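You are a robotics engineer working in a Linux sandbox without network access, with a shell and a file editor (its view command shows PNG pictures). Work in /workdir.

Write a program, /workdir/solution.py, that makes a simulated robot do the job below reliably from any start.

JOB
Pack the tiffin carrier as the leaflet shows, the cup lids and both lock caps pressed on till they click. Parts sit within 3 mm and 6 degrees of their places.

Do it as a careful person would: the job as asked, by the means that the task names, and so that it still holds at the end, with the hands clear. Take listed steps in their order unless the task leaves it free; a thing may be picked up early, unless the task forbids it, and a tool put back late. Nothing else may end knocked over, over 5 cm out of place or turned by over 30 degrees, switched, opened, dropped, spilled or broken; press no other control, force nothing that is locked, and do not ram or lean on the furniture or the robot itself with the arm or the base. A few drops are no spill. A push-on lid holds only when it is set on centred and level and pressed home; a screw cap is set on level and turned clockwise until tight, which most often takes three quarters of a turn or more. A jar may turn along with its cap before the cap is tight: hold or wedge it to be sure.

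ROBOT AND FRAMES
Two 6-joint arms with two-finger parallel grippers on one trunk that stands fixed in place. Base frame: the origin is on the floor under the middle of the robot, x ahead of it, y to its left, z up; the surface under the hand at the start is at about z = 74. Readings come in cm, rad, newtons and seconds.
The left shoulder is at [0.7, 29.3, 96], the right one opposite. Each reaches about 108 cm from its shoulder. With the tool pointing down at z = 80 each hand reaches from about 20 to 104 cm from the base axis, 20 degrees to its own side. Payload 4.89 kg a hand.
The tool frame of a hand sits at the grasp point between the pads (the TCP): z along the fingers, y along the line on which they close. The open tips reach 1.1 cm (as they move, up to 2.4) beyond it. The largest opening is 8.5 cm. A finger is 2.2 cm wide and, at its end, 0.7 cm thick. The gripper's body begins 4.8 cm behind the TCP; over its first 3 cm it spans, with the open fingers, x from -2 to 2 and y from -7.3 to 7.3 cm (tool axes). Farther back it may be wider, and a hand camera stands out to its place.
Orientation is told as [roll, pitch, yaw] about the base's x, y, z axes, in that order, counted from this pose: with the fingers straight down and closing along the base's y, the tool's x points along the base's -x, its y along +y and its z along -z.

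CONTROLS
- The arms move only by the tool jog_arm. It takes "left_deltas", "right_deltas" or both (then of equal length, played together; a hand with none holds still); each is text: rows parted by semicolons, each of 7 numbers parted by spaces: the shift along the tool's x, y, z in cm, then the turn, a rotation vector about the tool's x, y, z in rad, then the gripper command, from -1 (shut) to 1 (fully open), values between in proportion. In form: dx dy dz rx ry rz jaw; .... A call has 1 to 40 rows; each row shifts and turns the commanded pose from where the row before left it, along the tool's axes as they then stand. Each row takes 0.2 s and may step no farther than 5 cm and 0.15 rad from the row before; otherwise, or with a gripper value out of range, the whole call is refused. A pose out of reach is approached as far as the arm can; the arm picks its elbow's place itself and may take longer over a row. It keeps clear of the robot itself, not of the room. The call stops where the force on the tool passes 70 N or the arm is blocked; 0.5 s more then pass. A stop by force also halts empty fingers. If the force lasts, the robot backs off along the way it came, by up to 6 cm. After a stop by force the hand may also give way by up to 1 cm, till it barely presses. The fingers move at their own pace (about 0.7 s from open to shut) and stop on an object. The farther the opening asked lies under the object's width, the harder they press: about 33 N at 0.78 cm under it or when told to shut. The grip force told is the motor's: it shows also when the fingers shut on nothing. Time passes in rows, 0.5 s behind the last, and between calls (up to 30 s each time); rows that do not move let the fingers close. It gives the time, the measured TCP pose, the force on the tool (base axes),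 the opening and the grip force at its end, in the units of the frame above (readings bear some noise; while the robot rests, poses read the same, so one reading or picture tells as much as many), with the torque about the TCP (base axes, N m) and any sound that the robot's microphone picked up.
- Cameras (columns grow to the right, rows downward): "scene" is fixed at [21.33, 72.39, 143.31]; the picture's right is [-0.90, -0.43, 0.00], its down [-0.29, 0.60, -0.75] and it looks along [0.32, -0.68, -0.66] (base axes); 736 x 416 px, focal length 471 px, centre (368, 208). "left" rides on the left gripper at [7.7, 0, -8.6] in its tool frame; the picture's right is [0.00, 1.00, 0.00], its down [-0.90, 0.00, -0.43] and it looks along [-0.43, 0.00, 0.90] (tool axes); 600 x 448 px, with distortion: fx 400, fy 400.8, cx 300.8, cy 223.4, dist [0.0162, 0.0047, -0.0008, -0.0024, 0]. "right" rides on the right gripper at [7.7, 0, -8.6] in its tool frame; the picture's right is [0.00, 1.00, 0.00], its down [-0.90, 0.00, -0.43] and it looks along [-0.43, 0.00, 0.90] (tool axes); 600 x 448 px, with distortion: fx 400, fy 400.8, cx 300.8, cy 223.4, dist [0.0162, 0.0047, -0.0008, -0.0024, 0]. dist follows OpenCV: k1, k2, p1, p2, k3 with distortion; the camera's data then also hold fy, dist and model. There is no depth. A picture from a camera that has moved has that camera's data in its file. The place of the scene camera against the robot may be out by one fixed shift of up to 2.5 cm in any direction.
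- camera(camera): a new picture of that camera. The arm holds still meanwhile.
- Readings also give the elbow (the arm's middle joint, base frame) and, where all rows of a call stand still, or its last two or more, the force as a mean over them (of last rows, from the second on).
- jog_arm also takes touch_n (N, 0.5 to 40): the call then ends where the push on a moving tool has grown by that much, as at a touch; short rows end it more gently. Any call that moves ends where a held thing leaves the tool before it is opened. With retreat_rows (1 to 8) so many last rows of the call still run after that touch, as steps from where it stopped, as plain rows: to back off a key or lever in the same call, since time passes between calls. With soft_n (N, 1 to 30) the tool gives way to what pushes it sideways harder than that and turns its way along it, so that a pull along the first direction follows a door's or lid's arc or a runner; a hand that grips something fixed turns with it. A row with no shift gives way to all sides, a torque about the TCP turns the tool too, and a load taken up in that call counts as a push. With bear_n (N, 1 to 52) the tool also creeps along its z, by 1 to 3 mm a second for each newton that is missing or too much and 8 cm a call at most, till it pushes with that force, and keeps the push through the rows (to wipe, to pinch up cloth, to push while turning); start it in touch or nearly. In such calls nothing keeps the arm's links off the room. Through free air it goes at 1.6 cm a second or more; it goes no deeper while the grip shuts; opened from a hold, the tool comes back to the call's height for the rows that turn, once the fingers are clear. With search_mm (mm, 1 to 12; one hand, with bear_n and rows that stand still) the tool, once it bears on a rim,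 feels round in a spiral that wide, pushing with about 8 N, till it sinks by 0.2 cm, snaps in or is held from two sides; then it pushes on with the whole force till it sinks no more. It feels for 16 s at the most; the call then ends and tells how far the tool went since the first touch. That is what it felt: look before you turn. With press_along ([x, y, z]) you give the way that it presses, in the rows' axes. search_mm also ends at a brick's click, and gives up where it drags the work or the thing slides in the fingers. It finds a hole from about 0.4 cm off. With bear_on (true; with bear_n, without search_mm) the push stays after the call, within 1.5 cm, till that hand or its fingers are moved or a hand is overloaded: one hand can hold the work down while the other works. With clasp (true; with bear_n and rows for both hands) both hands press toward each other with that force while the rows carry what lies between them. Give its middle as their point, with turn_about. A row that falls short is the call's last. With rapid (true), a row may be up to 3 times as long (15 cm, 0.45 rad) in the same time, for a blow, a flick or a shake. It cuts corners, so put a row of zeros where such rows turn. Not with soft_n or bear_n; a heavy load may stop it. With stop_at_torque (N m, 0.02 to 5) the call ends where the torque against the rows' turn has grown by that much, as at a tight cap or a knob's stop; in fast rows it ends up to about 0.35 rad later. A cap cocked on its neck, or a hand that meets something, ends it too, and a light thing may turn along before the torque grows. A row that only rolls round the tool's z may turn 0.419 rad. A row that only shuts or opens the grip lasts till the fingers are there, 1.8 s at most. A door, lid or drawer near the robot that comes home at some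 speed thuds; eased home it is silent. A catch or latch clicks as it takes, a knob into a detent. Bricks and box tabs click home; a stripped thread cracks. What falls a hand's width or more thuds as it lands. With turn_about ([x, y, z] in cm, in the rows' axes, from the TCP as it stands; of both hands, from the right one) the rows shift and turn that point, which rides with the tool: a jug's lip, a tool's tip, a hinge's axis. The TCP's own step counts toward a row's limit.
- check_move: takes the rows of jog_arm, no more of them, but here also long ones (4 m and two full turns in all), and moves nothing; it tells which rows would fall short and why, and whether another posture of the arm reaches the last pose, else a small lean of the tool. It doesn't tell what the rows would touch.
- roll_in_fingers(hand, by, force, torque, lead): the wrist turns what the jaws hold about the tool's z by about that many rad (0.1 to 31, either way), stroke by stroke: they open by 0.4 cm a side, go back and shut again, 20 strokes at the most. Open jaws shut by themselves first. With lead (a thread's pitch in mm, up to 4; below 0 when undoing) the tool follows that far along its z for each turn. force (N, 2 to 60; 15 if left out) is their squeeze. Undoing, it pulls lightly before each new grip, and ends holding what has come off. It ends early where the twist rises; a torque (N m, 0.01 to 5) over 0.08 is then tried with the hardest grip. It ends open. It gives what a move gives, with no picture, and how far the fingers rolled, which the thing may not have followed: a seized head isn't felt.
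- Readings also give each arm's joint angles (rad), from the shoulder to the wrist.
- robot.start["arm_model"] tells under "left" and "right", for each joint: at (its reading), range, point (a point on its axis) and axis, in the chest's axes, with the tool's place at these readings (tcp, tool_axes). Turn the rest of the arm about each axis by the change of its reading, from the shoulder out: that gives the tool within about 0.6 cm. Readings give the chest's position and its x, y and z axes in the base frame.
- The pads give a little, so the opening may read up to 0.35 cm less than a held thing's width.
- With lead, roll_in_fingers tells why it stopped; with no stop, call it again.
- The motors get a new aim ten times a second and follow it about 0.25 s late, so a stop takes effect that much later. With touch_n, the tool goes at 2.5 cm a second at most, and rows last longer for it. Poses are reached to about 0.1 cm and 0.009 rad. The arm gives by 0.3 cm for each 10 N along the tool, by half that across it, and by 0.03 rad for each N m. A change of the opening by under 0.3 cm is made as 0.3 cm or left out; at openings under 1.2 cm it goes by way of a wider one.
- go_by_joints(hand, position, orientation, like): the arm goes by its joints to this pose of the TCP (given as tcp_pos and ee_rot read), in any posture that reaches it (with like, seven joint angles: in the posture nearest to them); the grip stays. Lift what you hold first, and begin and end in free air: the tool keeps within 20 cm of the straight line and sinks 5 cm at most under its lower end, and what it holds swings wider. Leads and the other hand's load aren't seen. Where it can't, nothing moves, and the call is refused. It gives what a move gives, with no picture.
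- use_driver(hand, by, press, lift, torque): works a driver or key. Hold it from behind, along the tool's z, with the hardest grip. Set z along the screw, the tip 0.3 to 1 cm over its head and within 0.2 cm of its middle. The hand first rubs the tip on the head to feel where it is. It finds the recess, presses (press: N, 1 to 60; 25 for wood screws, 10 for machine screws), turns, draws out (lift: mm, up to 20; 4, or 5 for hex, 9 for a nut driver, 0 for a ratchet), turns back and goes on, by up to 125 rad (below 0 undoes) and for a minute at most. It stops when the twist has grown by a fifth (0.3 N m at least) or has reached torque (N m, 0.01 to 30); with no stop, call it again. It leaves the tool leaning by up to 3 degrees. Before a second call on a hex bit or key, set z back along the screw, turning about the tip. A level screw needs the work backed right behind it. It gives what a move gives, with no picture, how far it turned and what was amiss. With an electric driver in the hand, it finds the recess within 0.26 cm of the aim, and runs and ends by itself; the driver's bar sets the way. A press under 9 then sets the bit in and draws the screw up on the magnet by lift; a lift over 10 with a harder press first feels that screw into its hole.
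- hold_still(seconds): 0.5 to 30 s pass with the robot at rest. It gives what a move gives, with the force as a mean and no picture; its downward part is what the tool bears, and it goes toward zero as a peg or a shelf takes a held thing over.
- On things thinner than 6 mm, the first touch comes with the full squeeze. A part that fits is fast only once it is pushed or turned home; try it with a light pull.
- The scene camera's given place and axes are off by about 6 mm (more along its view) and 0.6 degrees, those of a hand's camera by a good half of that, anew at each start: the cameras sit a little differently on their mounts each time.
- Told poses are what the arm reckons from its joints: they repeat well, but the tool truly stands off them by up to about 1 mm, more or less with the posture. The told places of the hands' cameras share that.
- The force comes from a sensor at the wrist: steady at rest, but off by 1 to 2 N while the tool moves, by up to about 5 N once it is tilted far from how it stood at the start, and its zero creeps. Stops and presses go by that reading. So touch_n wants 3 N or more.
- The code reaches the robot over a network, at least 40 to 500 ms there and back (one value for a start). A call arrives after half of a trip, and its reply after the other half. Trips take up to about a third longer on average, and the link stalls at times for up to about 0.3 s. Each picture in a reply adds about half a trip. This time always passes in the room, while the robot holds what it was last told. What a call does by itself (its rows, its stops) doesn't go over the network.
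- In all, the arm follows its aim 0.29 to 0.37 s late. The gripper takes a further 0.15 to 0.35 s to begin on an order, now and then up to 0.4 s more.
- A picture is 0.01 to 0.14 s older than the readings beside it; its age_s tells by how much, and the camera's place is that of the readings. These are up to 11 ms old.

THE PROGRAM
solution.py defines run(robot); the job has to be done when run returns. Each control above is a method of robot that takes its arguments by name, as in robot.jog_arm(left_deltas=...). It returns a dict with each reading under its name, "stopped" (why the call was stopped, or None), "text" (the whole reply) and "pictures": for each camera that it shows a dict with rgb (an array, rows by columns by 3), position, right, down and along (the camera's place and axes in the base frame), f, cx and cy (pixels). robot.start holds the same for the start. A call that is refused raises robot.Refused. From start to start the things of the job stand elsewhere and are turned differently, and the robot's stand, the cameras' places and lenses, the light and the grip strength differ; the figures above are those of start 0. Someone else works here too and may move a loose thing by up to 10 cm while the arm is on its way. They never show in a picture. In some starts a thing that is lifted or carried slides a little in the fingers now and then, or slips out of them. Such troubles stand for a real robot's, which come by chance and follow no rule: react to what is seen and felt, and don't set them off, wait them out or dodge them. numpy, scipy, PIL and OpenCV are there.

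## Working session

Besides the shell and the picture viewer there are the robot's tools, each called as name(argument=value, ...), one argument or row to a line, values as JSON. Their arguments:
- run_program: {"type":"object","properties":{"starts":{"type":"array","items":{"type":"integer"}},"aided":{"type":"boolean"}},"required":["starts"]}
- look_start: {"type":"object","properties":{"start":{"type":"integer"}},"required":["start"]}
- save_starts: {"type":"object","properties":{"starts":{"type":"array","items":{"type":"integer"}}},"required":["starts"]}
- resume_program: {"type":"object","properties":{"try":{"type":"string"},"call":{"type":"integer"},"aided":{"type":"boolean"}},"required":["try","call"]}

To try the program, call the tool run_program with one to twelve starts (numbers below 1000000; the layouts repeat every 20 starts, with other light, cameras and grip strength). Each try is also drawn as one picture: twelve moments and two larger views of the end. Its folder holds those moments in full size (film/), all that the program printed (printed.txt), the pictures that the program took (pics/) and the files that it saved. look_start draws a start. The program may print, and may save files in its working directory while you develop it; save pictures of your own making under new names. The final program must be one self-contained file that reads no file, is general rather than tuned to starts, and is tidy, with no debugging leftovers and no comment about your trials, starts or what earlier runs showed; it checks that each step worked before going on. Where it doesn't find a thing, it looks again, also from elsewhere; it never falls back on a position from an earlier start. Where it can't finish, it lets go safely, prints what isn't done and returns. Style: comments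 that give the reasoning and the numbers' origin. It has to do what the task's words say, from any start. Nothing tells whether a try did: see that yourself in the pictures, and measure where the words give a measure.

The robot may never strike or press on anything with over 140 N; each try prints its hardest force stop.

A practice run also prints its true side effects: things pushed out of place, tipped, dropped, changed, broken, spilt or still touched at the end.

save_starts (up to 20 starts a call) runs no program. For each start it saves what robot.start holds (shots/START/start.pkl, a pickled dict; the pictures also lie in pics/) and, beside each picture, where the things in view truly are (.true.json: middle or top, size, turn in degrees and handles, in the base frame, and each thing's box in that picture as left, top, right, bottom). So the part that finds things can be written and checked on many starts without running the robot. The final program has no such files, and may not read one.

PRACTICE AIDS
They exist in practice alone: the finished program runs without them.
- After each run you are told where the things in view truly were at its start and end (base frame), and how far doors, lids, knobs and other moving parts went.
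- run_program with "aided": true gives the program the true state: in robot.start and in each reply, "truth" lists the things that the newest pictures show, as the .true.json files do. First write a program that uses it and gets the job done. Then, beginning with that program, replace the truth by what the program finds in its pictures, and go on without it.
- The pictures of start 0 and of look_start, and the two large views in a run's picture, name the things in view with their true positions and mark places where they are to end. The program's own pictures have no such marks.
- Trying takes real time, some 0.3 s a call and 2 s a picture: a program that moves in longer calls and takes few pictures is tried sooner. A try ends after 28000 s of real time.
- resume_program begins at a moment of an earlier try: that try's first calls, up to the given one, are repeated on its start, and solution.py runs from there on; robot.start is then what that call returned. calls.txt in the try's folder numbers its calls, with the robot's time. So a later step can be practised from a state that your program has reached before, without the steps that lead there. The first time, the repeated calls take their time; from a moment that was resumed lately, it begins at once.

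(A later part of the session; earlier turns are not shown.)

```bash
cd /workdir; cat src/40_* src/50_*
```

```text
# ---------------------------------------------------------------------------- the arms

FULL_OPENING = 8.53
PARKED_Y = 58
FELL_SHORT = "it fell short"


def posture(side, tools):
    """Solves the arm for many tool poses. The lengths are those of robot.start["arm_model"].

    Gives the span that upper arm and forearm have to bridge (they add up to 81.7), the last
    joint's angle and the arm's bearing (both rad), and points along wrist and forearm.
    """
    sign = 1 if side == "left" else -1
    shoulder = np.array([6.0, 42.0 * sign, 96.0])
    tool_x, tool_z = tools[:, :3, 0], tools[:, :3, 2]
    wrist = tools[:, :3, 3] - 24.2 * tool_z
    east, north = (wrist - shoulder)[:, :2].T
    bearing = np.arctan2(north, east) + sign * np.arcsin(np.minimum(13.4 / np.hypot(east, north), 1))
    out = np.c_[np.cos(bearing), np.sin(bearing), 0 * bearing]
    across = np.cross((0, 0, 1), out)
    link = unit(np.cross(tool_z, across))
    bend = wrist - 10 * link
    forearm_end = bend + 13.4 * sign * across
    span = length(forearm_end - shoulder, axis=1)
    rise = np.arcsin((forearm_end - shoulder)[:, 2] / span) + np.arccos(
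        np.clip((42.5 ** 2 + span ** 2 - 39.2 ** 2) / (2 * 42.5 * span), -1, 1))
    elbow = shoulder + 42.5 * (out * np.cos(rise)[:, None] + np.outer(np.sin(rise), (0, 0, 1)))
    roll = np.arctan2((np.cross(tool_x, link) * tool_z).sum(1), -(tool_x * link).sum(1))
    links = [wrist + 5 * tool_z, wrist, wrist - 2 * tool_z, bend - 2 * link, bend + 3 * link,
             (bend + forearm_end) / 2] + [forearm_end + f * (elbow - forearm_end) for f in np.arange(0, 0.7, 0.15)]
    return span, roll, bearing, np.stack(links, 1)


def reachable(side, tools, longest=80.7):
    """True for poses with the elbow neither stretched nor folded, the wrist off its stop at 3.05 rad
    and the hand clear of where the other one is parked."""
    span, roll, _, _ = posture(side, tools)
    across = tools[:, 1, 3] * (-1 if side == "left" else 1)
    return (span < longest) & (span > 25) & (abs(roll) < 2.95) & (across < PARKED_Y - 24)


def glide(side, start, end, step, ease=False):
    """Tool poses from start (left out) to end, at most `step` cm and 1.8 * step degrees apart.

    The turn is split into a spin about the vertical and a lean, so a level load stays level, and
    the spin goes round the way that keeps the wrist off its stop.
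    """
    change = end[:3, :3] @ start[:3, :3].T
    quaternion = Rotation.from_matrix(change).as_quat()
    spin = 2 * math.atan2(quaternion[2], quaternion[3])
    lean = Rotation.from_matrix(turn("z", -math.degrees(spin))[:3, :3] @ change).as_rotvec()
    _, roll, bearing, _ = posture(side, np.array([start, end]))
    spin += 2 * math.pi * round((np.diff(bearing - roll)[0] - spin) / (2 * math.pi))
    travel = end[:3, 3] - start[:3, 3]
    count = max(1, math.ceil(max(length(travel), math.degrees(math.hypot(spin, length(lean))) / 1.8) / step))
    weights = np.r_[0.25, 0.6, np.ones(count - 1), 0.6, 0.25] if ease and count > 1 else np.ones(count)
    share = np.cumsum(weights)[:, None] / weights.sum()
    tools = np.tile(np.eye(4), (len(share), 1, 1))
    tools[:, :3, :3] = (Rotation.from_rotvec(share * (0, 0, spin))
                        * Rotation.from_rotvec(share * lean)).as_matrix() @ start[:3, :3]
    tools[:, :3, 3] = start[:3, 3] + share * travel
    return tools


def told_camera(picture):
    left, _, right = np.linalg.svd(np.c_[picture["right"], picture["down"], picture["along"]])
    return pose(left @ right, picture["position"])


class Arm:
    """One arm with its gripper and camera.

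    The tool's pose is taken from the camera's told pose whenever there is a picture, so that
    what the camera measures and where the tool is sent share one frame.
    """

    def __init__(self, robot, side):
        self.robot, self.side = robot, side
        self.reply = robot.start
        self.offset = np.zeros(3)       # tool by the camera minus tool by the readings
        self.aim = self.felt_pose()
        self.mount = inverse(self.aim) @ told_camera(robot.start["pictures"][side])
        self.correction = np.eye(4)     # the true camera in the told camera's frame
        self.tint = np.zeros(2)         # what light and camera add to the two ratios of colours
        self.opening = FULL_OPENING     # as last asked
        self.load = None                # the part in the fingers
        self.hold = None                # its pose in the tool frame
        self.width = None               # its width between the pads
        self.clicked = False            # set whenever a snap is heard

    def reading(self, name):
        return self.reply[f"{self.side}_{name}"]

    def felt_pose(self):
        attitude = Rotation.from_euler("xyz", self.reading("ee_rot")).as_matrix() @ DOWN[:3, :3]
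        return pose(attitude, np.add(self.reading("tcp_pos"), self.offset))

    def follow(self, tools, **options):
        """Sends the tool through these poses, a row each. Gives the reason of a stop, or None."""
        for first in range(0, len(tools), 40):
            rows = []
            for tool in tools[first:first + 40]:
                row = np.r_[untwist(inverse(self.aim) @ tool), 2 * self.opening / FULL_OPENING - 1]
                rows.append(" ".join(f"{value:.5f}" for value in row))
                self.aim = tool
            try:
                self.reply = self.robot.jog_arm(**{f"{self.side}_deltas": "; ".join(rows)}, **options)
            except self.robot.Refused as refusal:
                self.shoot()  # tells where the tool has stayed
                raise Setback(f"a move was refused: {refusal}") from refusal
            self.clicked |= any(sound in str(self.reply.get("heard")) for sound in ("snap", "click"))
            stopped = self.reply["stopped"]
            if stopped:
                self.aim = self.felt_pose()
                if "left the tool" not in stopped:
                    return stopped
                if self.load:
                    raise Slipped(f"the {self.load.kind.name} slipped out of the fingers")
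                return self.follow(self.path_to(tools[-1], 1.0), **options)  # only a pressed part was left
            # The arm goes as far as it can without a word. The next rows count from where the tool really is.
            if "bear_n" not in options and length(self.felt_pose()[:3, 3] - self.aim[:3, 3]) > 0.6:
                self.aim = self.felt_pose()
                return FELL_SHORT
        return None

    def path_to(self, tool, step):
        return list(glide(self.side, self.aim, tool, step))

    def feel_to(self, tool, force=4.0):
        """Moves till the tool is there or something pushes back. Gives the way that is left.

        Rows of 1.2 mm at the end keep the overshoot of a stop, which takes 0.3 s, under 2 mm or 6 N.
        """
        way = tool[:3, 3] - self.aim[:3, 3]
        near = shift(*(-unit(way) * min(1.4, length(way)))) @ tool
        tools = self.path_to(near, 0.5) + list(glide(self.side, near, tool, 0.12))
        stopped = self.follow(tools + [tool], touch_n=force)
        if stopped == FELL_SHORT:
            raise Setback(f"the {self.side} arm was stopped: {stopped}")
        return np.dot(tool[:3, 3] - self.aim[:3, 3], unit(way)) if stopped else 0.0

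    def bear(self, tools, force, way):
        """Pushes along a way with this force while the tool goes through these poses."""
        self.follow(tools, bear_n=force, press_along=list(np.dot(way, self.aim[:3, :3])))

    def ease_off(self, by):
        """Takes a push back, by as much as the arm has given, and learns where the tool has got to."""
        free = shift(z=by) @ self.aim
        self.follow(self.path_to(free, 0.7) + [free] * 2)
        self.aim = self.felt_pose()

    def move(self, *waypoints, step=4.0):
        """A move through free air. Two rows of rest at its end let the arm settle."""
        corners = [self.aim, *waypoints]
        tools = [tool for start, end in zip(corners, waypoints)
                 for tool in glide(self.side, start, end, step, ease=True)]
        stopped = self.follow(tools + [corners[-1]] * 2)
        if stopped:
            raise Setback(f"the {self.side} arm was stopped: {stopped}")

    def grip(self, opening):
        """Asks for an opening. Two more rows cover the 0.4 s by which the gripper may start late."""
        self.opening = min(opening, FULL_OPENING)
        self.follow([self.aim] * 3)

    def holds(self, kind):
        """Whether the fingers press on something of the right width. Empty, they read 0.2 N at most."""
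        forces = [self.reading("gripper_force")]
        for _ in range(3 * kind.soft):  # single readings scatter by 0.35 N
            self.reply = self.robot.hold_still(seconds=0.5)
            forces.append(self.reading("gripper_force"))
        return (np.mean(forces) > (0.45 if kind.soft else 6)
                and abs(self.reading("gripper_width") - self.width) < min(0.55, 0.7 * self.width))

    def close_on(self, kind, width):
        """Takes hold of a part. False where the fingers don't find it.

        Asked for over a millimetre less than they meet, the jaws drive with 20 N, which would dent
        soft food. So that is approached by 0.6 mm at a time and held with about 1 N. The jaws make
        no change under 3 mm, hence each try starts from a wider opening.
        """
        self.width = width
        for opening in np.arange(width + 0.12, width - 0.5, -0.06) if kind.soft else [max(0, width - kind.squeeze)]:
            if kind.soft:
                self.grip(opening + 0.4)
            self.grip(opening)
            if self.holds(kind):
                return True
        return False

    def shoot(self):
        picture = self.robot.camera(camera=self.side)["pictures"][self.side]
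        self.aim = told_camera(picture) @ inverse(self.mount)
        self.offset = self.aim[:3, 3] - self.reading("tcp_pos")
        return Shot(picture, self)

    def viewpoint(self, target, distance, yaw, pitch):
        """The tool pose that shows the target just above the picture's middle, clear of the fingers."""
        attitude = turn("z", yaw) @ turn("y", pitch) @ DOWN
        seen_at = moved(attitude @ self.mount, distance * unit(np.array([0, -0.08, 1])))
        return shift(*(np.asarray(target) - seen_at)) @ attitude

# ---------------------------------------------------------------------------- keeping clear

# The hand behind its fingers, as boxes in the tool frame with 4 mm to spare: linkage, base,
# camera, and the plug box opposite the camera.
HAND_BOXES = np.array([(-2, 2, -7.3, 7.3, -11, -4.8), (-3.9, 3.9, -4.2, 4.2, -18, -7.8),
                       (3.5, 9.6, -1.6, 1.6, -13, -7), (-5.9, -3, -1.8, 1.8, -13, -8.8)]) + (-0.4, 0.4) * 3
LINK_RADIUS = 6.0


class Part:
    def __init__(self, kind, place):
        self.kind, self.pose = kind, place
        self.seat = None  # once it is packed: its pose in the carrier's frame

    @property
    def middle(self):
        return moved(self.pose, self.kind.middle)

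    @property
    def shell(self):
        return moved(self.pose, self.kind.shell)


def raised(frame, by):
    return shift(z=by) @ frame


def backed(tool, by):
    """The tool drawn back as nearly straight up as keeps its fingers on both sides of a part.

    Fingers that lean by over 40 degrees may reach in under something, so they also draw back along themselves.
    """
    closing, fingers = tool[:3, 1], tool[:3, 2]
    return shift(*(by * unit((0, 0, 1) - closing * closing[2] - fingers * (fingers[2] > -0.77)))) @ tool


class Room:
    """What one arm has to keep clear of, at one opening and with or without a load."""

    def __init__(self, side, board, things, opening, load=None, hold=None):
        self.side, self.to_board = side, inverse(board.pose)
        self.points = np.vstack([thing.shell for thing in (board, *things)])
        self.tall = self.points[self.points[:, 2] > BOARD + 7]
        self.boxes = np.vstack([finger_boxes(opening), HAND_BOXES])
        corners = np.vstack([box_corners(box) for box in self.boxes])
        self.corners = np.vstack([corners, corners * (1, -1, 1)])
        self.hold = hold if load else None
        if load is not None:
            self.load_box = np.c_[load.kind.shell.min(0), load.kind.shell.max(0)]
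            self.load_box[2, 0], self.load_radius = 0, load.kind.radius
            self.corners = np.vstack([self.corners, moved(hold, load.kind.body[::3])])

    def gap(self, tool, links):
        """The least distance from hand, load, wrist and forearm to anything; below 0 they overlap."""
        corners = moved(tool, self.corners)
        over_board = (abs(moved(self.to_board, corners)[:, :2]) < Board.bounds[-1, :2]).all(1)
        gaps = [3.0, (corners[:, 2] - np.where(over_board, BOARD, TABLE)).min(), links[:, 2].min() - LINK_RADIUS - BOARD]
        near = self.points[((self.points > corners.min(0) - 3) & (self.points < corners.max(0) + 3)).all(1)]
        if len(near):
            local = moved(inverse(tool), near).T
            local[1] = abs(local[1])  # the hand is the same on both sides
            gaps.append(np.maximum(self.boxes.T[0::2, :, None] - local[:, None],
                                   local[:, None] - self.boxes.T[1::2, :, None]).max(0).min())
            if self.hold is not None:
                local = moved(inverse(tool @ self.hold), near)
                gaps.append(np.c_[self.load_box[:, 0] - local, local - self.load_box[:, 1],
                                  length(local[:, :2], axis=1) - self.load_radius].max(1).min())
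        tall = self.tall[self.tall[:, 2] > links[:, 2].min() - LINK_RADIUS - 3]
        if len(tall):
            gaps.append(length(tall[:, None] - links, axis=2).min() - LINK_RADIUS)
        return min(gaps)

    def gaps(self, tools):
        return np.array([self.gap(tool, links) for tool, links in zip(tools, posture(self.side, tools)[3])])

    def strain(self, tool, rise, way=raised):
        """The cost of coming down to a pose from `rise` above it; infinite where that can't be."""
        if tool[2, 2] > -0.35:
            return math.inf
        column = np.array([way(tool, by) for by in np.linspace(0, rise, 1 + math.ceil(rise / 2))])
        if not reachable(self.side, column).all():
            return math.inf
        span, roll, _, links = posture(self.side, column)
        gap = math.inf
        for step, step_links in zip(column, links):
            gap = min(gap, self.gap(step, step_links))
            if gap < 0.03:
                return math.inf
        return 6 * max(0, 0.5 - gap) + max(0, span.max() - 77) / 2 + abs(roll[0]) / 4

    def lifted(self, tool, height, longest=80.6):
        """The pose at no less than this height, drawn in toward the shoulder till the arm's span is short enough."""
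        tool = raised(tool, max(0, height - tool[2, 3]))
        for _ in range(30):
            span, _, bearing, _ = posture(self.side, tool[None])
            if span[0] < longest:
                break
            tool = shift(-math.cos(bearing[0]), -math.sin(bearing[0])) @ tool
        return tool

    def routes(self, start, goal, clear):
        """Lists of waypoints up, over and down. Between far places the tool keeps above a clear height."""
        lowest = max(start[2, 3], goal[2, 3], clear)
        if not clear or min(start[2, 3], goal[2, 3]) >= lowest - 3:
            yield [goal]
        for height in np.arange(lowest, max(lowest + 8, 114), 3.5):
            up, down = self.lifted(start, height), self.lifted(goal, height)
            yield [up, down, goal]
            for span in (76, 70, 62):  # a leaning tool stretches the arm as it spins, so it may do that nearer in
                yield [up, self.lifted(up, 0, span), self.lifted(down, 0, span), down, goal]
        if clear and self.hold is not None:  # a load keeps low till it is near, and may go in between the rods
            for more, aside in itertools.product((0, 2), lathe([(9, 0), (14, 0), (19, 0)], count=12)):
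                over = raised(goal, more)
                near = shift(*aside) @ over
                yield [self.lifted(tool, clear + more) for tool in (start, raised(near, -30), near, over)] + [goal]

    def route(self, start, goal, ceiling):
        """The best trade between a short way, a wide berth and a short fall for a load that slips, or None."""
        ends = np.array([start, goal])
        end_gaps, longest = self.gaps(ends) - 0.15, max(80.7, posture(self.side, ends)[0][0] + 0.1)
        clear = max(ceiling + tool[2, 3] - moved(tool, self.corners)[:, 2].min() for tool in ends)
        options, best, best_cost = [], None, math.inf
        for waypoints in self.routes(start, goal, clear if gap_between(start, goal) > 6 else 0):
            tools = np.vstack([glide(self.side, a, b, 1.5) for a, b in zip([start] + waypoints, waypoints)])
            falls = np.maximum(0, tools[:, 2, 3] - clear) * (self.hold is not None)
            options.append((len(tools) + falls.sum() / 6, waypoints, tools))
        for cost, waypoints, tools in sorted(options, key=lambda option: option[0]):
            if cost >= best_cost or not reachable(self.side, tools[len(tools) > 3 and 3:], longest).all():
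                continue
            # It keeps 1 cm off everything, except near the plumb line of an end that has less room.
            steps = np.diff(np.vstack([[start], tools]), axis=0)
            gain = 0.05 * np.cumsum(length(steps[:, :2, 3], axis=1) + 10 * length(steps[:, :3, :3], axis=(1, 2)))
            needed = np.minimum(1.0, np.minimum(end_gaps[0] + gain, end_gaps[1] + gain[-1] - gain))
            for tool, links, least in zip(tools, posture(self.side, tools)[3], needed):
                gap = self.gap(tool, links)
                cost += 10 * max(0, 2 - gap) ** 2 if gap > least else math.inf
                if cost >= best_cost:
                    break
            else:
                best, best_cost = waypoints, cost
        return best
```

```bash
cd /workdir; cat src/60_*
```

```text
# ---------------------------------------------------------------------------- knowing where things are

class Carrier(Kind):
    """The frame with all that is packed so far, as one model made of what shows on top."""

    name, distance = "carrier", 29
    least_shown = 0.12  # a load hides most of it

    def __init__(self, packed):
        top = [part for part in packed if part.kind.threaded or part.kind is FRAME][-1]
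        self.height = 2 * moved(top.seat, top.kind.middle)[2]
        self.whole, self.pieces = [top], np.zeros((0, 7))
        lids = [part for part in packed if part.kind in (COVER, HANDLE)]
        if lids or top is not packed[-1]:  # the tier's floor, or its rim too, is covered
            tier = [part for part in packed if part.kind in TIERS][-1]
            self.whole = lids
            # In the shadow of a held tier the navy rim stands out only by its colour.
            rim = edge(Tier.rim[:, :3], WARM)
            if top.kind not in (HANDLE, CAP):  # the handle's sleeves hide the eyes
                self.pieces = self.seated(tier, Tier.eyes if lids else np.vstack([rim, Tier.eyes]))

    @staticmethod
    def seated(part, edges):
        return np.c_[moved(part.seat, edges[:, :3]), edges[:, 3:6] @ part.seat[:3, :3].T, edges[:, 6]]

    def edges(self, eye):
        return np.vstack([self.pieces] + [self.seated(part, part.kind.edges(moved(inverse(part.seat), eye)))
                                          for part in self.whole])


class Bench:
    """The two arms and the map of the work place, and all the ways of looking that keep it true."""

    def __init__(self, robot):
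        self.arms = [Arm(robot, side) for side in ("left", "right")]
        self.board = Part(Board(), upright((70, 0, TABLE)))  # a stand-in until the first survey
        self.leaflet, self.pins = [], []
        self.parts, self.packed = [], []
        self.carrier_seen_by = None
        self.strays = {}  # the kinds of which one went astray, each with a height at which it may lie
        self.mirages = []  # finds that a close look did not bear out

    @property
    def frame(self):
        return self.packed[0]

    def loose(self, kind):
        return [part for part in self.parts if part.kind is kind and part.seat is None]

    def in_carrier(self, kind, place):
        middle = moved(place, kind.middle)
        return (length(middle[:2] - self.frame.pose[:2, 3]) < ROD_X + 1
                and middle[2] > self.frame.pose[2, 3] + 0.7 + kind.middle[2])

    def room(self, arm, opening=None, without=None):
        """What the arm meets as it is, or, with an opening, what the bare hand would meet."""
        things = [part for part in self.parts + self.leaflet + self.pins if part not in (without, arm.load)]
        if opening is None:
            return Room(arm.side, self.board, things, arm.opening, arm.load, arm.hold)
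        return Room(arm.side, self.board, things, opening)

    # ---- moving about

    def route(self, arm, goal):
        # Any loose thing may have been moved unseen, so the way leads over the tallest of them:
        # the bare frame, and later the handle.
        tallest = ROD_TOP if len(self.packed) < 2 else HANDLE.height
        return self.room(arm).route(arm.aim, goal, BOARD + tallest + 1.5)

    def park(self, arm):
        """Out of the other arm's way, high up in front of the arm's own shoulder."""
        spot = shift(40, PARKED_Y * (1 if arm.side == "left" else -1), 110) @ DOWN
        if length(arm.aim[:3, 3] - spot[:3, 3]) > 1:
            self.travel(arm, spot, alone=False)

    def travel(self, arm, goal, alone=True):
        for other in self.arms:
            if alone and other is not arm:
                self.park(other)
        route = self.route(arm, goal)
        if route is None:
            raise Setback(f"the {arm.side} hand finds no free way")
        arm.move(*route, step=3.0 if arm.load else 4.5)

    def view(self, arm, target, distance, dislike, without=None):
        """Takes a picture from the free viewpoint that is least disliked.

        dislike(direction, tool) is a cost in degrees; the direction points from the target to the eye.
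        """
        arm.opening = FULL_OPENING  # the fingers leave the picture's middle on the way
        room = self.room(arm)
        screens = np.vstack([part.shell for part in self.parts if part is not without]) - target
        screens = screens[(screens[:, 2] > 1) & (length(screens, axis=1) < distance)]
        options = []
        for yaw, pitch, extra in itertools.product(range(-180, 180, 20), (-36, -24, -12, 0, 11, 21), (0, 4, 9)):
            tool = arm.viewpoint(target, distance + extra, yaw, pitch)
            direction = unit(moved(tool, arm.mount[:3, 3]) - target)
            in_the_way = (length(np.cross(screens, direction), axis=1) < 2.5).sum() if without else 0
            swing = math.degrees(length(untwist(inverse(arm.aim) @ tool)[3:]))
            options.append((dislike(direction, tool) + 2 * extra + swing / 12 + min(in_the_way, 40), tool))
        options.sort(key=lambda option: option[0])
        tools = np.array([tool for _, tool in options])
        for tool in tools[reachable(arm.side, tools)]:
            if room.gaps(tool[None])[0] > 1.5 and self.route(arm, tool):
                self.travel(arm, tool)
                return arm.shoot()
        raise Setback(f"the {arm.side} hand finds no place to look from")

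    def view_twice(self, arm, target, distance, part=None, apart=40):
        """One picture from above and one from aside, which together give height and tilt.

        A part that lies on its side is best seen from where its top faces.
        """
        face = part.pose[:3, 2] * (1, 1, 0) if part and part.kind is not CAP else np.zeros(3)
        first = self.view(arm, target, distance, lambda way, _: angle_between(way, (0, 0, 1)), part)
        second = self.view(arm, target, distance, lambda way, _: (
            abs(angle_between(way, first.eye - target) - apart) + angle_between(way, (0, 0, 1)) / 4 - 60 * way @ face), part)
        return [first, second]

    # ---- the whole table

    def sweep(self, yaw=0):
        """Overlapping pictures from 46 cm, by each arm of its half of the table."""
        shots = []
        for arm, sign in zip(self.arms, (1, -1)):
            arm.opening = FULL_OPENING
            for x, y, pitch in ((60, 2, 12), (60, 26, 12), (60, 50, 12), (82, 50, 0), (82, 26, 0), (82, 2, 0)):
                tool = arm.viewpoint((x, sign * y, BOARD), 46, sign * yaw, pitch)
                self.travel(arm, self.room(arm).lifted(tool, 0))
                shots.append(arm.shoot())
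        return shots

    def is_taken(self, kind, place):
        """True far off the board, on the leaflet, whose drawings mimic the parts, and where a known part stands."""
        leeway = 40 if kind in self.strays else 22
        if (abs(moved(inverse(self.board.pose), place[:3, 3])[:2]) > np.divide(Board.size, 2) + leeway).any():
            return True
        for leaflet in self.leaflet:
            behind, aside, _ = moved(inverse(leaflet.pose), place[:3, 3])
            if behind > -2.5 and abs(aside) < 22 + behind:
                return True
        if kind in self.strays:  # it may have fallen into or onto another part
            return any(length(part.middle - moved(place, kind.middle)) < 1.3 for part in self.parts + self.mirages)
        return any(length(part.shell[:, :2] - place[:2, 3], axis=1).min() < 1.0
                   or gap_between(part.pose, place) < min(part.kind.radius, part.kind.distance / 5)
                   for part in self.parts if part.shell[:, 2].max() > place[2, 3] + 0.3)

    def missing(self, kind):
        return kind.count - sum(part.kind is kind for part in self.parts)

    def add_missing(self, kinds, shots):
        """Puts on the map what the pictures show of these kinds.

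        Sunlight washes a colour out and shade blends it with the table's, so till the parts are
        found for sure, the limits are also tried narrower and wider. Such finds count for less.
        """
        found = collections.defaultdict(list)
        for (leeway, least), kind in itertools.product(((0, 0.75), (-0.05, 0.7), (0.07, 0.7), (0.14, 0.65), (0.22, 0.5)), kinds):
            lies = itertools.product({BOARD, self.strays[kind]}, range(len(kind.rests))) if kind in self.strays else [(BOARD, 0)]
            if self.missing(kind):
                found[kind] += [(score - abs(leeway), place) for floor, way in lies
                                for score, place in detect(kind, shots, self.is_taken, floor, way, leeway)]
            for score, place in sorted(found[kind], key=lambda result: -result[0]):
                if score > least and self.missing(kind) and not self.is_taken(kind, place):
                    self.parts.append(Part(kind, place))

    def map_out(self, shots, kinds):
        # In any light the board is redder than the table, by 5 on that channel's scale.
        contrast, place = find_rectangle(self.board.kind, shots, BOARD, lambda shot: shot.channels[RED].clip(-2, 5) / 5,
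                                         lambda points: np.ones(len(points)))
        if contrast < 0.2:
            raise Setback("the work board was not found")
        self.board.pose = fit(self.board.kind, place, shots, spread(2, 2, 0, 0, 0, 3))[0]
        # Its known colour then tells each camera's tint. The redder half of the samples is bare board.
        spots = moved(self.board.pose, list(itertools.product(range(-16, 17), range(-43, 44), [1])))
        for arm in self.arms:
            seen = np.vstack([sample(shot.tinted, shot.project(spots))[shot.shows(spots), :2] for shot in shots if shot.arm is arm])
            redness = seen @ (1, -1)
            arm.tint = np.median(seen[redness > np.median(redness)], axis=0) - Board.colour

        def just_behind_board(points):
            behind, aside, _ = moved(inverse(self.board.pose), points).T
            return (behind > 16) & (behind < 38) & (abs(aside) < 40)

        contrast, place = find_rectangle(Leaflet(), shots, TABLE, lambda shot: shot.mask(Leaflet.colour), just_behind_board)
        self.leaflet = [Part(Leaflet(), place)] if contrast > 0.25 else []
        self.parts = []
        self.add_missing(kinds, shots)

    def calibrate(self, arm):
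        """Finds how the camera truly sits on the hand, which is some millimetres off what is told.

        A tier is seen from all sides; only the true mount lets one pose of it fit every picture.
        """
        home = np.array([70, 15 if arm.side == "left" else -15, BOARD])
        tiers = sorted((part for part in self.parts if part.kind in TIERS), key=lambda part: length(part.middle - home))
        for tier in tiers * 2:
            shots, felt = [], []
            for yaw, pitch in ((0, 21), (0, -24), (-80, 0), (-140, 11), (80, 0), (140, 11)):
                wish = arm.viewpoint(tier.middle, 27, yaw, pitch)
                shots.append(self.view(arm, tier.middle, 27, lambda _, tool: 3 * math.degrees(
                    length(untwist(inverse(wish) @ tool)[3:]))))
                felt.append(np.array(arm.reading("tcp_pos")))
            # The told camera and the told TCP differ by the told mount and by one fixed shift.
            turned = np.vstack([np.c_[shot.tool[:3, :3], np.eye(3)] for shot in shots])
            apart = np.concatenate([shot.told[:3, 3] - tcp for shot, tcp in zip(shots, felt)])
            arm.mount[:3, 3] = np.linalg.lstsq(turned, apart, rcond=None)[0][:3]
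            start = fit_any_yaw(tier.kind, fit(tier.kind, tier.pose, shots[:1], LEVEL, (30, 15, 8))[0], shots[0], LEVEL)[0]
            place, change = start, np.r_[np.zeros(6), untwist(arm.correction)]
            for reach in (24, 16, 12, 8, 5, 3, 2, 2):
                matches = [Match(shot, tier.kind, place, reach) for shot in shots]
                levers = np.vstack([np.c_[m.levers(start), -m.levers(m.shot.camera)] for m in matches])
                change += robust_step(matches, levers, reach, np.r_[FREE, spread(0.5, 0.5, 0.5, 0.5, 0.5, 0.5)], change)
                place, arm.correction = start @ twist(change[:6]), twist(change[6:])
            if min(agreement([Match(shot, tier.kind, place, 3)]) for shot in shots) > 0.5:
                return
            arm.correction = np.eye(4)
        raise Setback(f"the {arm.side} camera could not be calibrated")

    def survey(self):
        shots = self.sweep()
        self.map_out(shots, (*TIERS, FRAME, COVER))
        for arm in self.arms[::-1]:
            self.calibrate(arm)
        self.map_out(shots, KINDS)
        for kind in KINDS:
            self.search(kind)
        self.packed = self.loose(FRAME)
        self.frame.seat = np.eye(4)
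        self.set_carrier(FRAME.levelled(self.frame.pose))

    def search(self, kind, arm=None, near=None):
        """Looks for the parts of a kind that are not on the map: near a point, then all over from three sides."""
        if near is not None:
            self.add_missing([kind], self.view_twice(arm, near, kind.distance + 16, apart=25))
        for yaw in (-50, 50, 0):
            if self.missing(kind):
                self.add_missing(KINDS, self.sweep(yaw))
        if self.missing(kind):
            self.mirages = []
            raise Setback(f"a {kind.name} is nowhere to be seen")

    # ---- single parts

    def measure(self, part, shots):
        """The pose of a part from close pictures, or None where it isn't there."""
        kind, reaches = part.kind, (24, 14, 8, 5, 3, 2)
        place, score = fit(kind, part.pose, shots, FREE, reaches)
        if score < 0.85:  # a part that is tipped or turned can mislead a fit that starts from the old pose
            middle, yaw = moved(place, kind.middle), kind.rest_of(place)[1]
            guesses = [place, *tipped(kind, kind.levelled(place))]
            for way in range(len(kind.rests)):
                rough = [fit(kind, kind.centred(way, at, yaw), shots, spread(3, 3, 2, 0, 0, 0), reaches[:3])[0]
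                         for at in (middle, part.middle)] + [kind.resting(way, (*middle[:2], BOARD), yaw)]
                rough = [fit_any_yaw(kind, guess, shots[0], LEVEL)[0] for guess in rough]
                # Lying on its side, it looks much the same from above either way round.
                guesses += rough + [spun(kind, guess, 180) for guess in rough if way == 1]
            place, _ = best_fit(kind, guesses, shots, FREE, len(guesses), reaches[1:])
        place, score = settled(kind, place, shots)
        twin = any(length(other.middle - moved(place, kind.middle)) < 1.3 for other in self.packed if other.kind is kind)
        return place if score > 0.58 and not twin else None

    def find(self, arm, part):
        """Brings a loose part's pose up to date and gives the pictures. If it is gone, it is searched for."""
        kind = part.kind
        for farther in (0, 4):
            shots = self.view_twice(arm, part.middle, kind.distance + farther, part)
            place = self.measure(part, shots)
            if place is not None:
                break
        else:
            self.parts.remove(part)
            self.mirages += [part] * (kind in self.strays)
            self.strays[kind] = part.middle[2] - kind.middle[2] if self.in_carrier(kind, part.pose) else BOARD
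            self.search(kind, arm, part.middle)
            raise Setback(f"the {kind.name} was not where it was expected")
        part.pose = place
        if kind in (CUP, LID) and is_reversed(kind, place, shots):
            part.pose = settled(kind, place @ kind.resting(2), shots)[0]
        if kind is CAP and not self.faces_bore(arm, part):  # its outline hardly tells its ends apart
            part.pose = settled(CAP, place @ turn("z", 180), shots)[0]
        return shots

    def faces_bore(self, arm, cap):
        """Whether the bore is at the end at which the cap's pose has it. Seen from 42 degrees aside, it is dark."""
        axis = cap.pose[:3, 0]
        if cap.middle[2] > self.frame.pose[2, 3] + ROD_TOP - 0.9:  # only a rod holds it so high
            return axis[2] > 0
        shot = self.view(arm, cap.middle, 14, lambda way, _: angle_between(way, (0, 0, 1)) + 3 * min(
            abs(angle_between(way, sign * axis) - 42) for sign in (-1, 1)), cap)
        from_behind = np.dot(shot.eye - cap.middle, axis) > 0
        end = fit(CAP, cap.pose @ turn("z", 180 * from_behind), [shot], spread(0.3, 0.3, 0.1, 0, 0, 3), (14, 8, 5, 3))[0]
        bore, face = (sample(shot.colours, shot.project(moved(end @ CAP.lying, lathe(rings, count=12))))[:, 2]
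                      for rings in ([(0.08, 0), (0.16, 0), (0.24, 0)], [(0.62, 0)]))
        # The bore has a fifth of the brass's brightness at most, the closed end about as much.
        return (np.percentile(bore, 25) < 0.45 * np.median(face)) != from_behind

    # ---- the carrier

    def set_carrier(self, place):
        for part in self.packed:
            part.pose = place @ part.seat

    def fit_carrier(self, shots, doubt, reaches=(12, 8, 5, 3, 2)):
        """Updates the carrier's pose where the pictures bear it out. Gives their agreement."""
        place, score = fit(Carrier(self.packed), self.frame.pose, shots, doubt, reaches)
        if score > 0.58:
            self.set_carrier(place)
        return score

    def find_carrier(self, arm):
        """Measures the carrier with the arm that will load it, as the two arms differ by up to 2 mm."""
        carrier = Carrier(self.packed)
        for distance in (carrier.distance, carrier.distance + 12, carrier.distance):
            shots = self.view_twice(arm, moved(self.frame.pose, carrier.middle), distance)
            if self.fit_carrier(shots, spread(3, 3, 0.5, 0, 0, 20), (24, 14, 8, 5, 3, 2)) > 0.58:
                self.carrier_seen_by = arm
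                return
            # It may have been moved by up to 10 cm.
            guesses = [shift(x, y) @ self.frame.pose for x, y in itertools.product(range(-12, 13, 2), repeat=2)]
            place = best_fit(carrier, guesses, shots[:1], LEVEL, 12, (16, 12, 8, 5))[0]
            place, score = fit_any_yaw(carrier, place, shots[0], LEVEL)
            if score > 0.58:  # of the two ways round, take the one that keeps the filled seats filled
                self.set_carrier(place @ turn("z", 0 if place[:3, 0] @ self.frame.pose[:3, 0] > 0 else 180))
        raise Setback("the carrier was not found")
```

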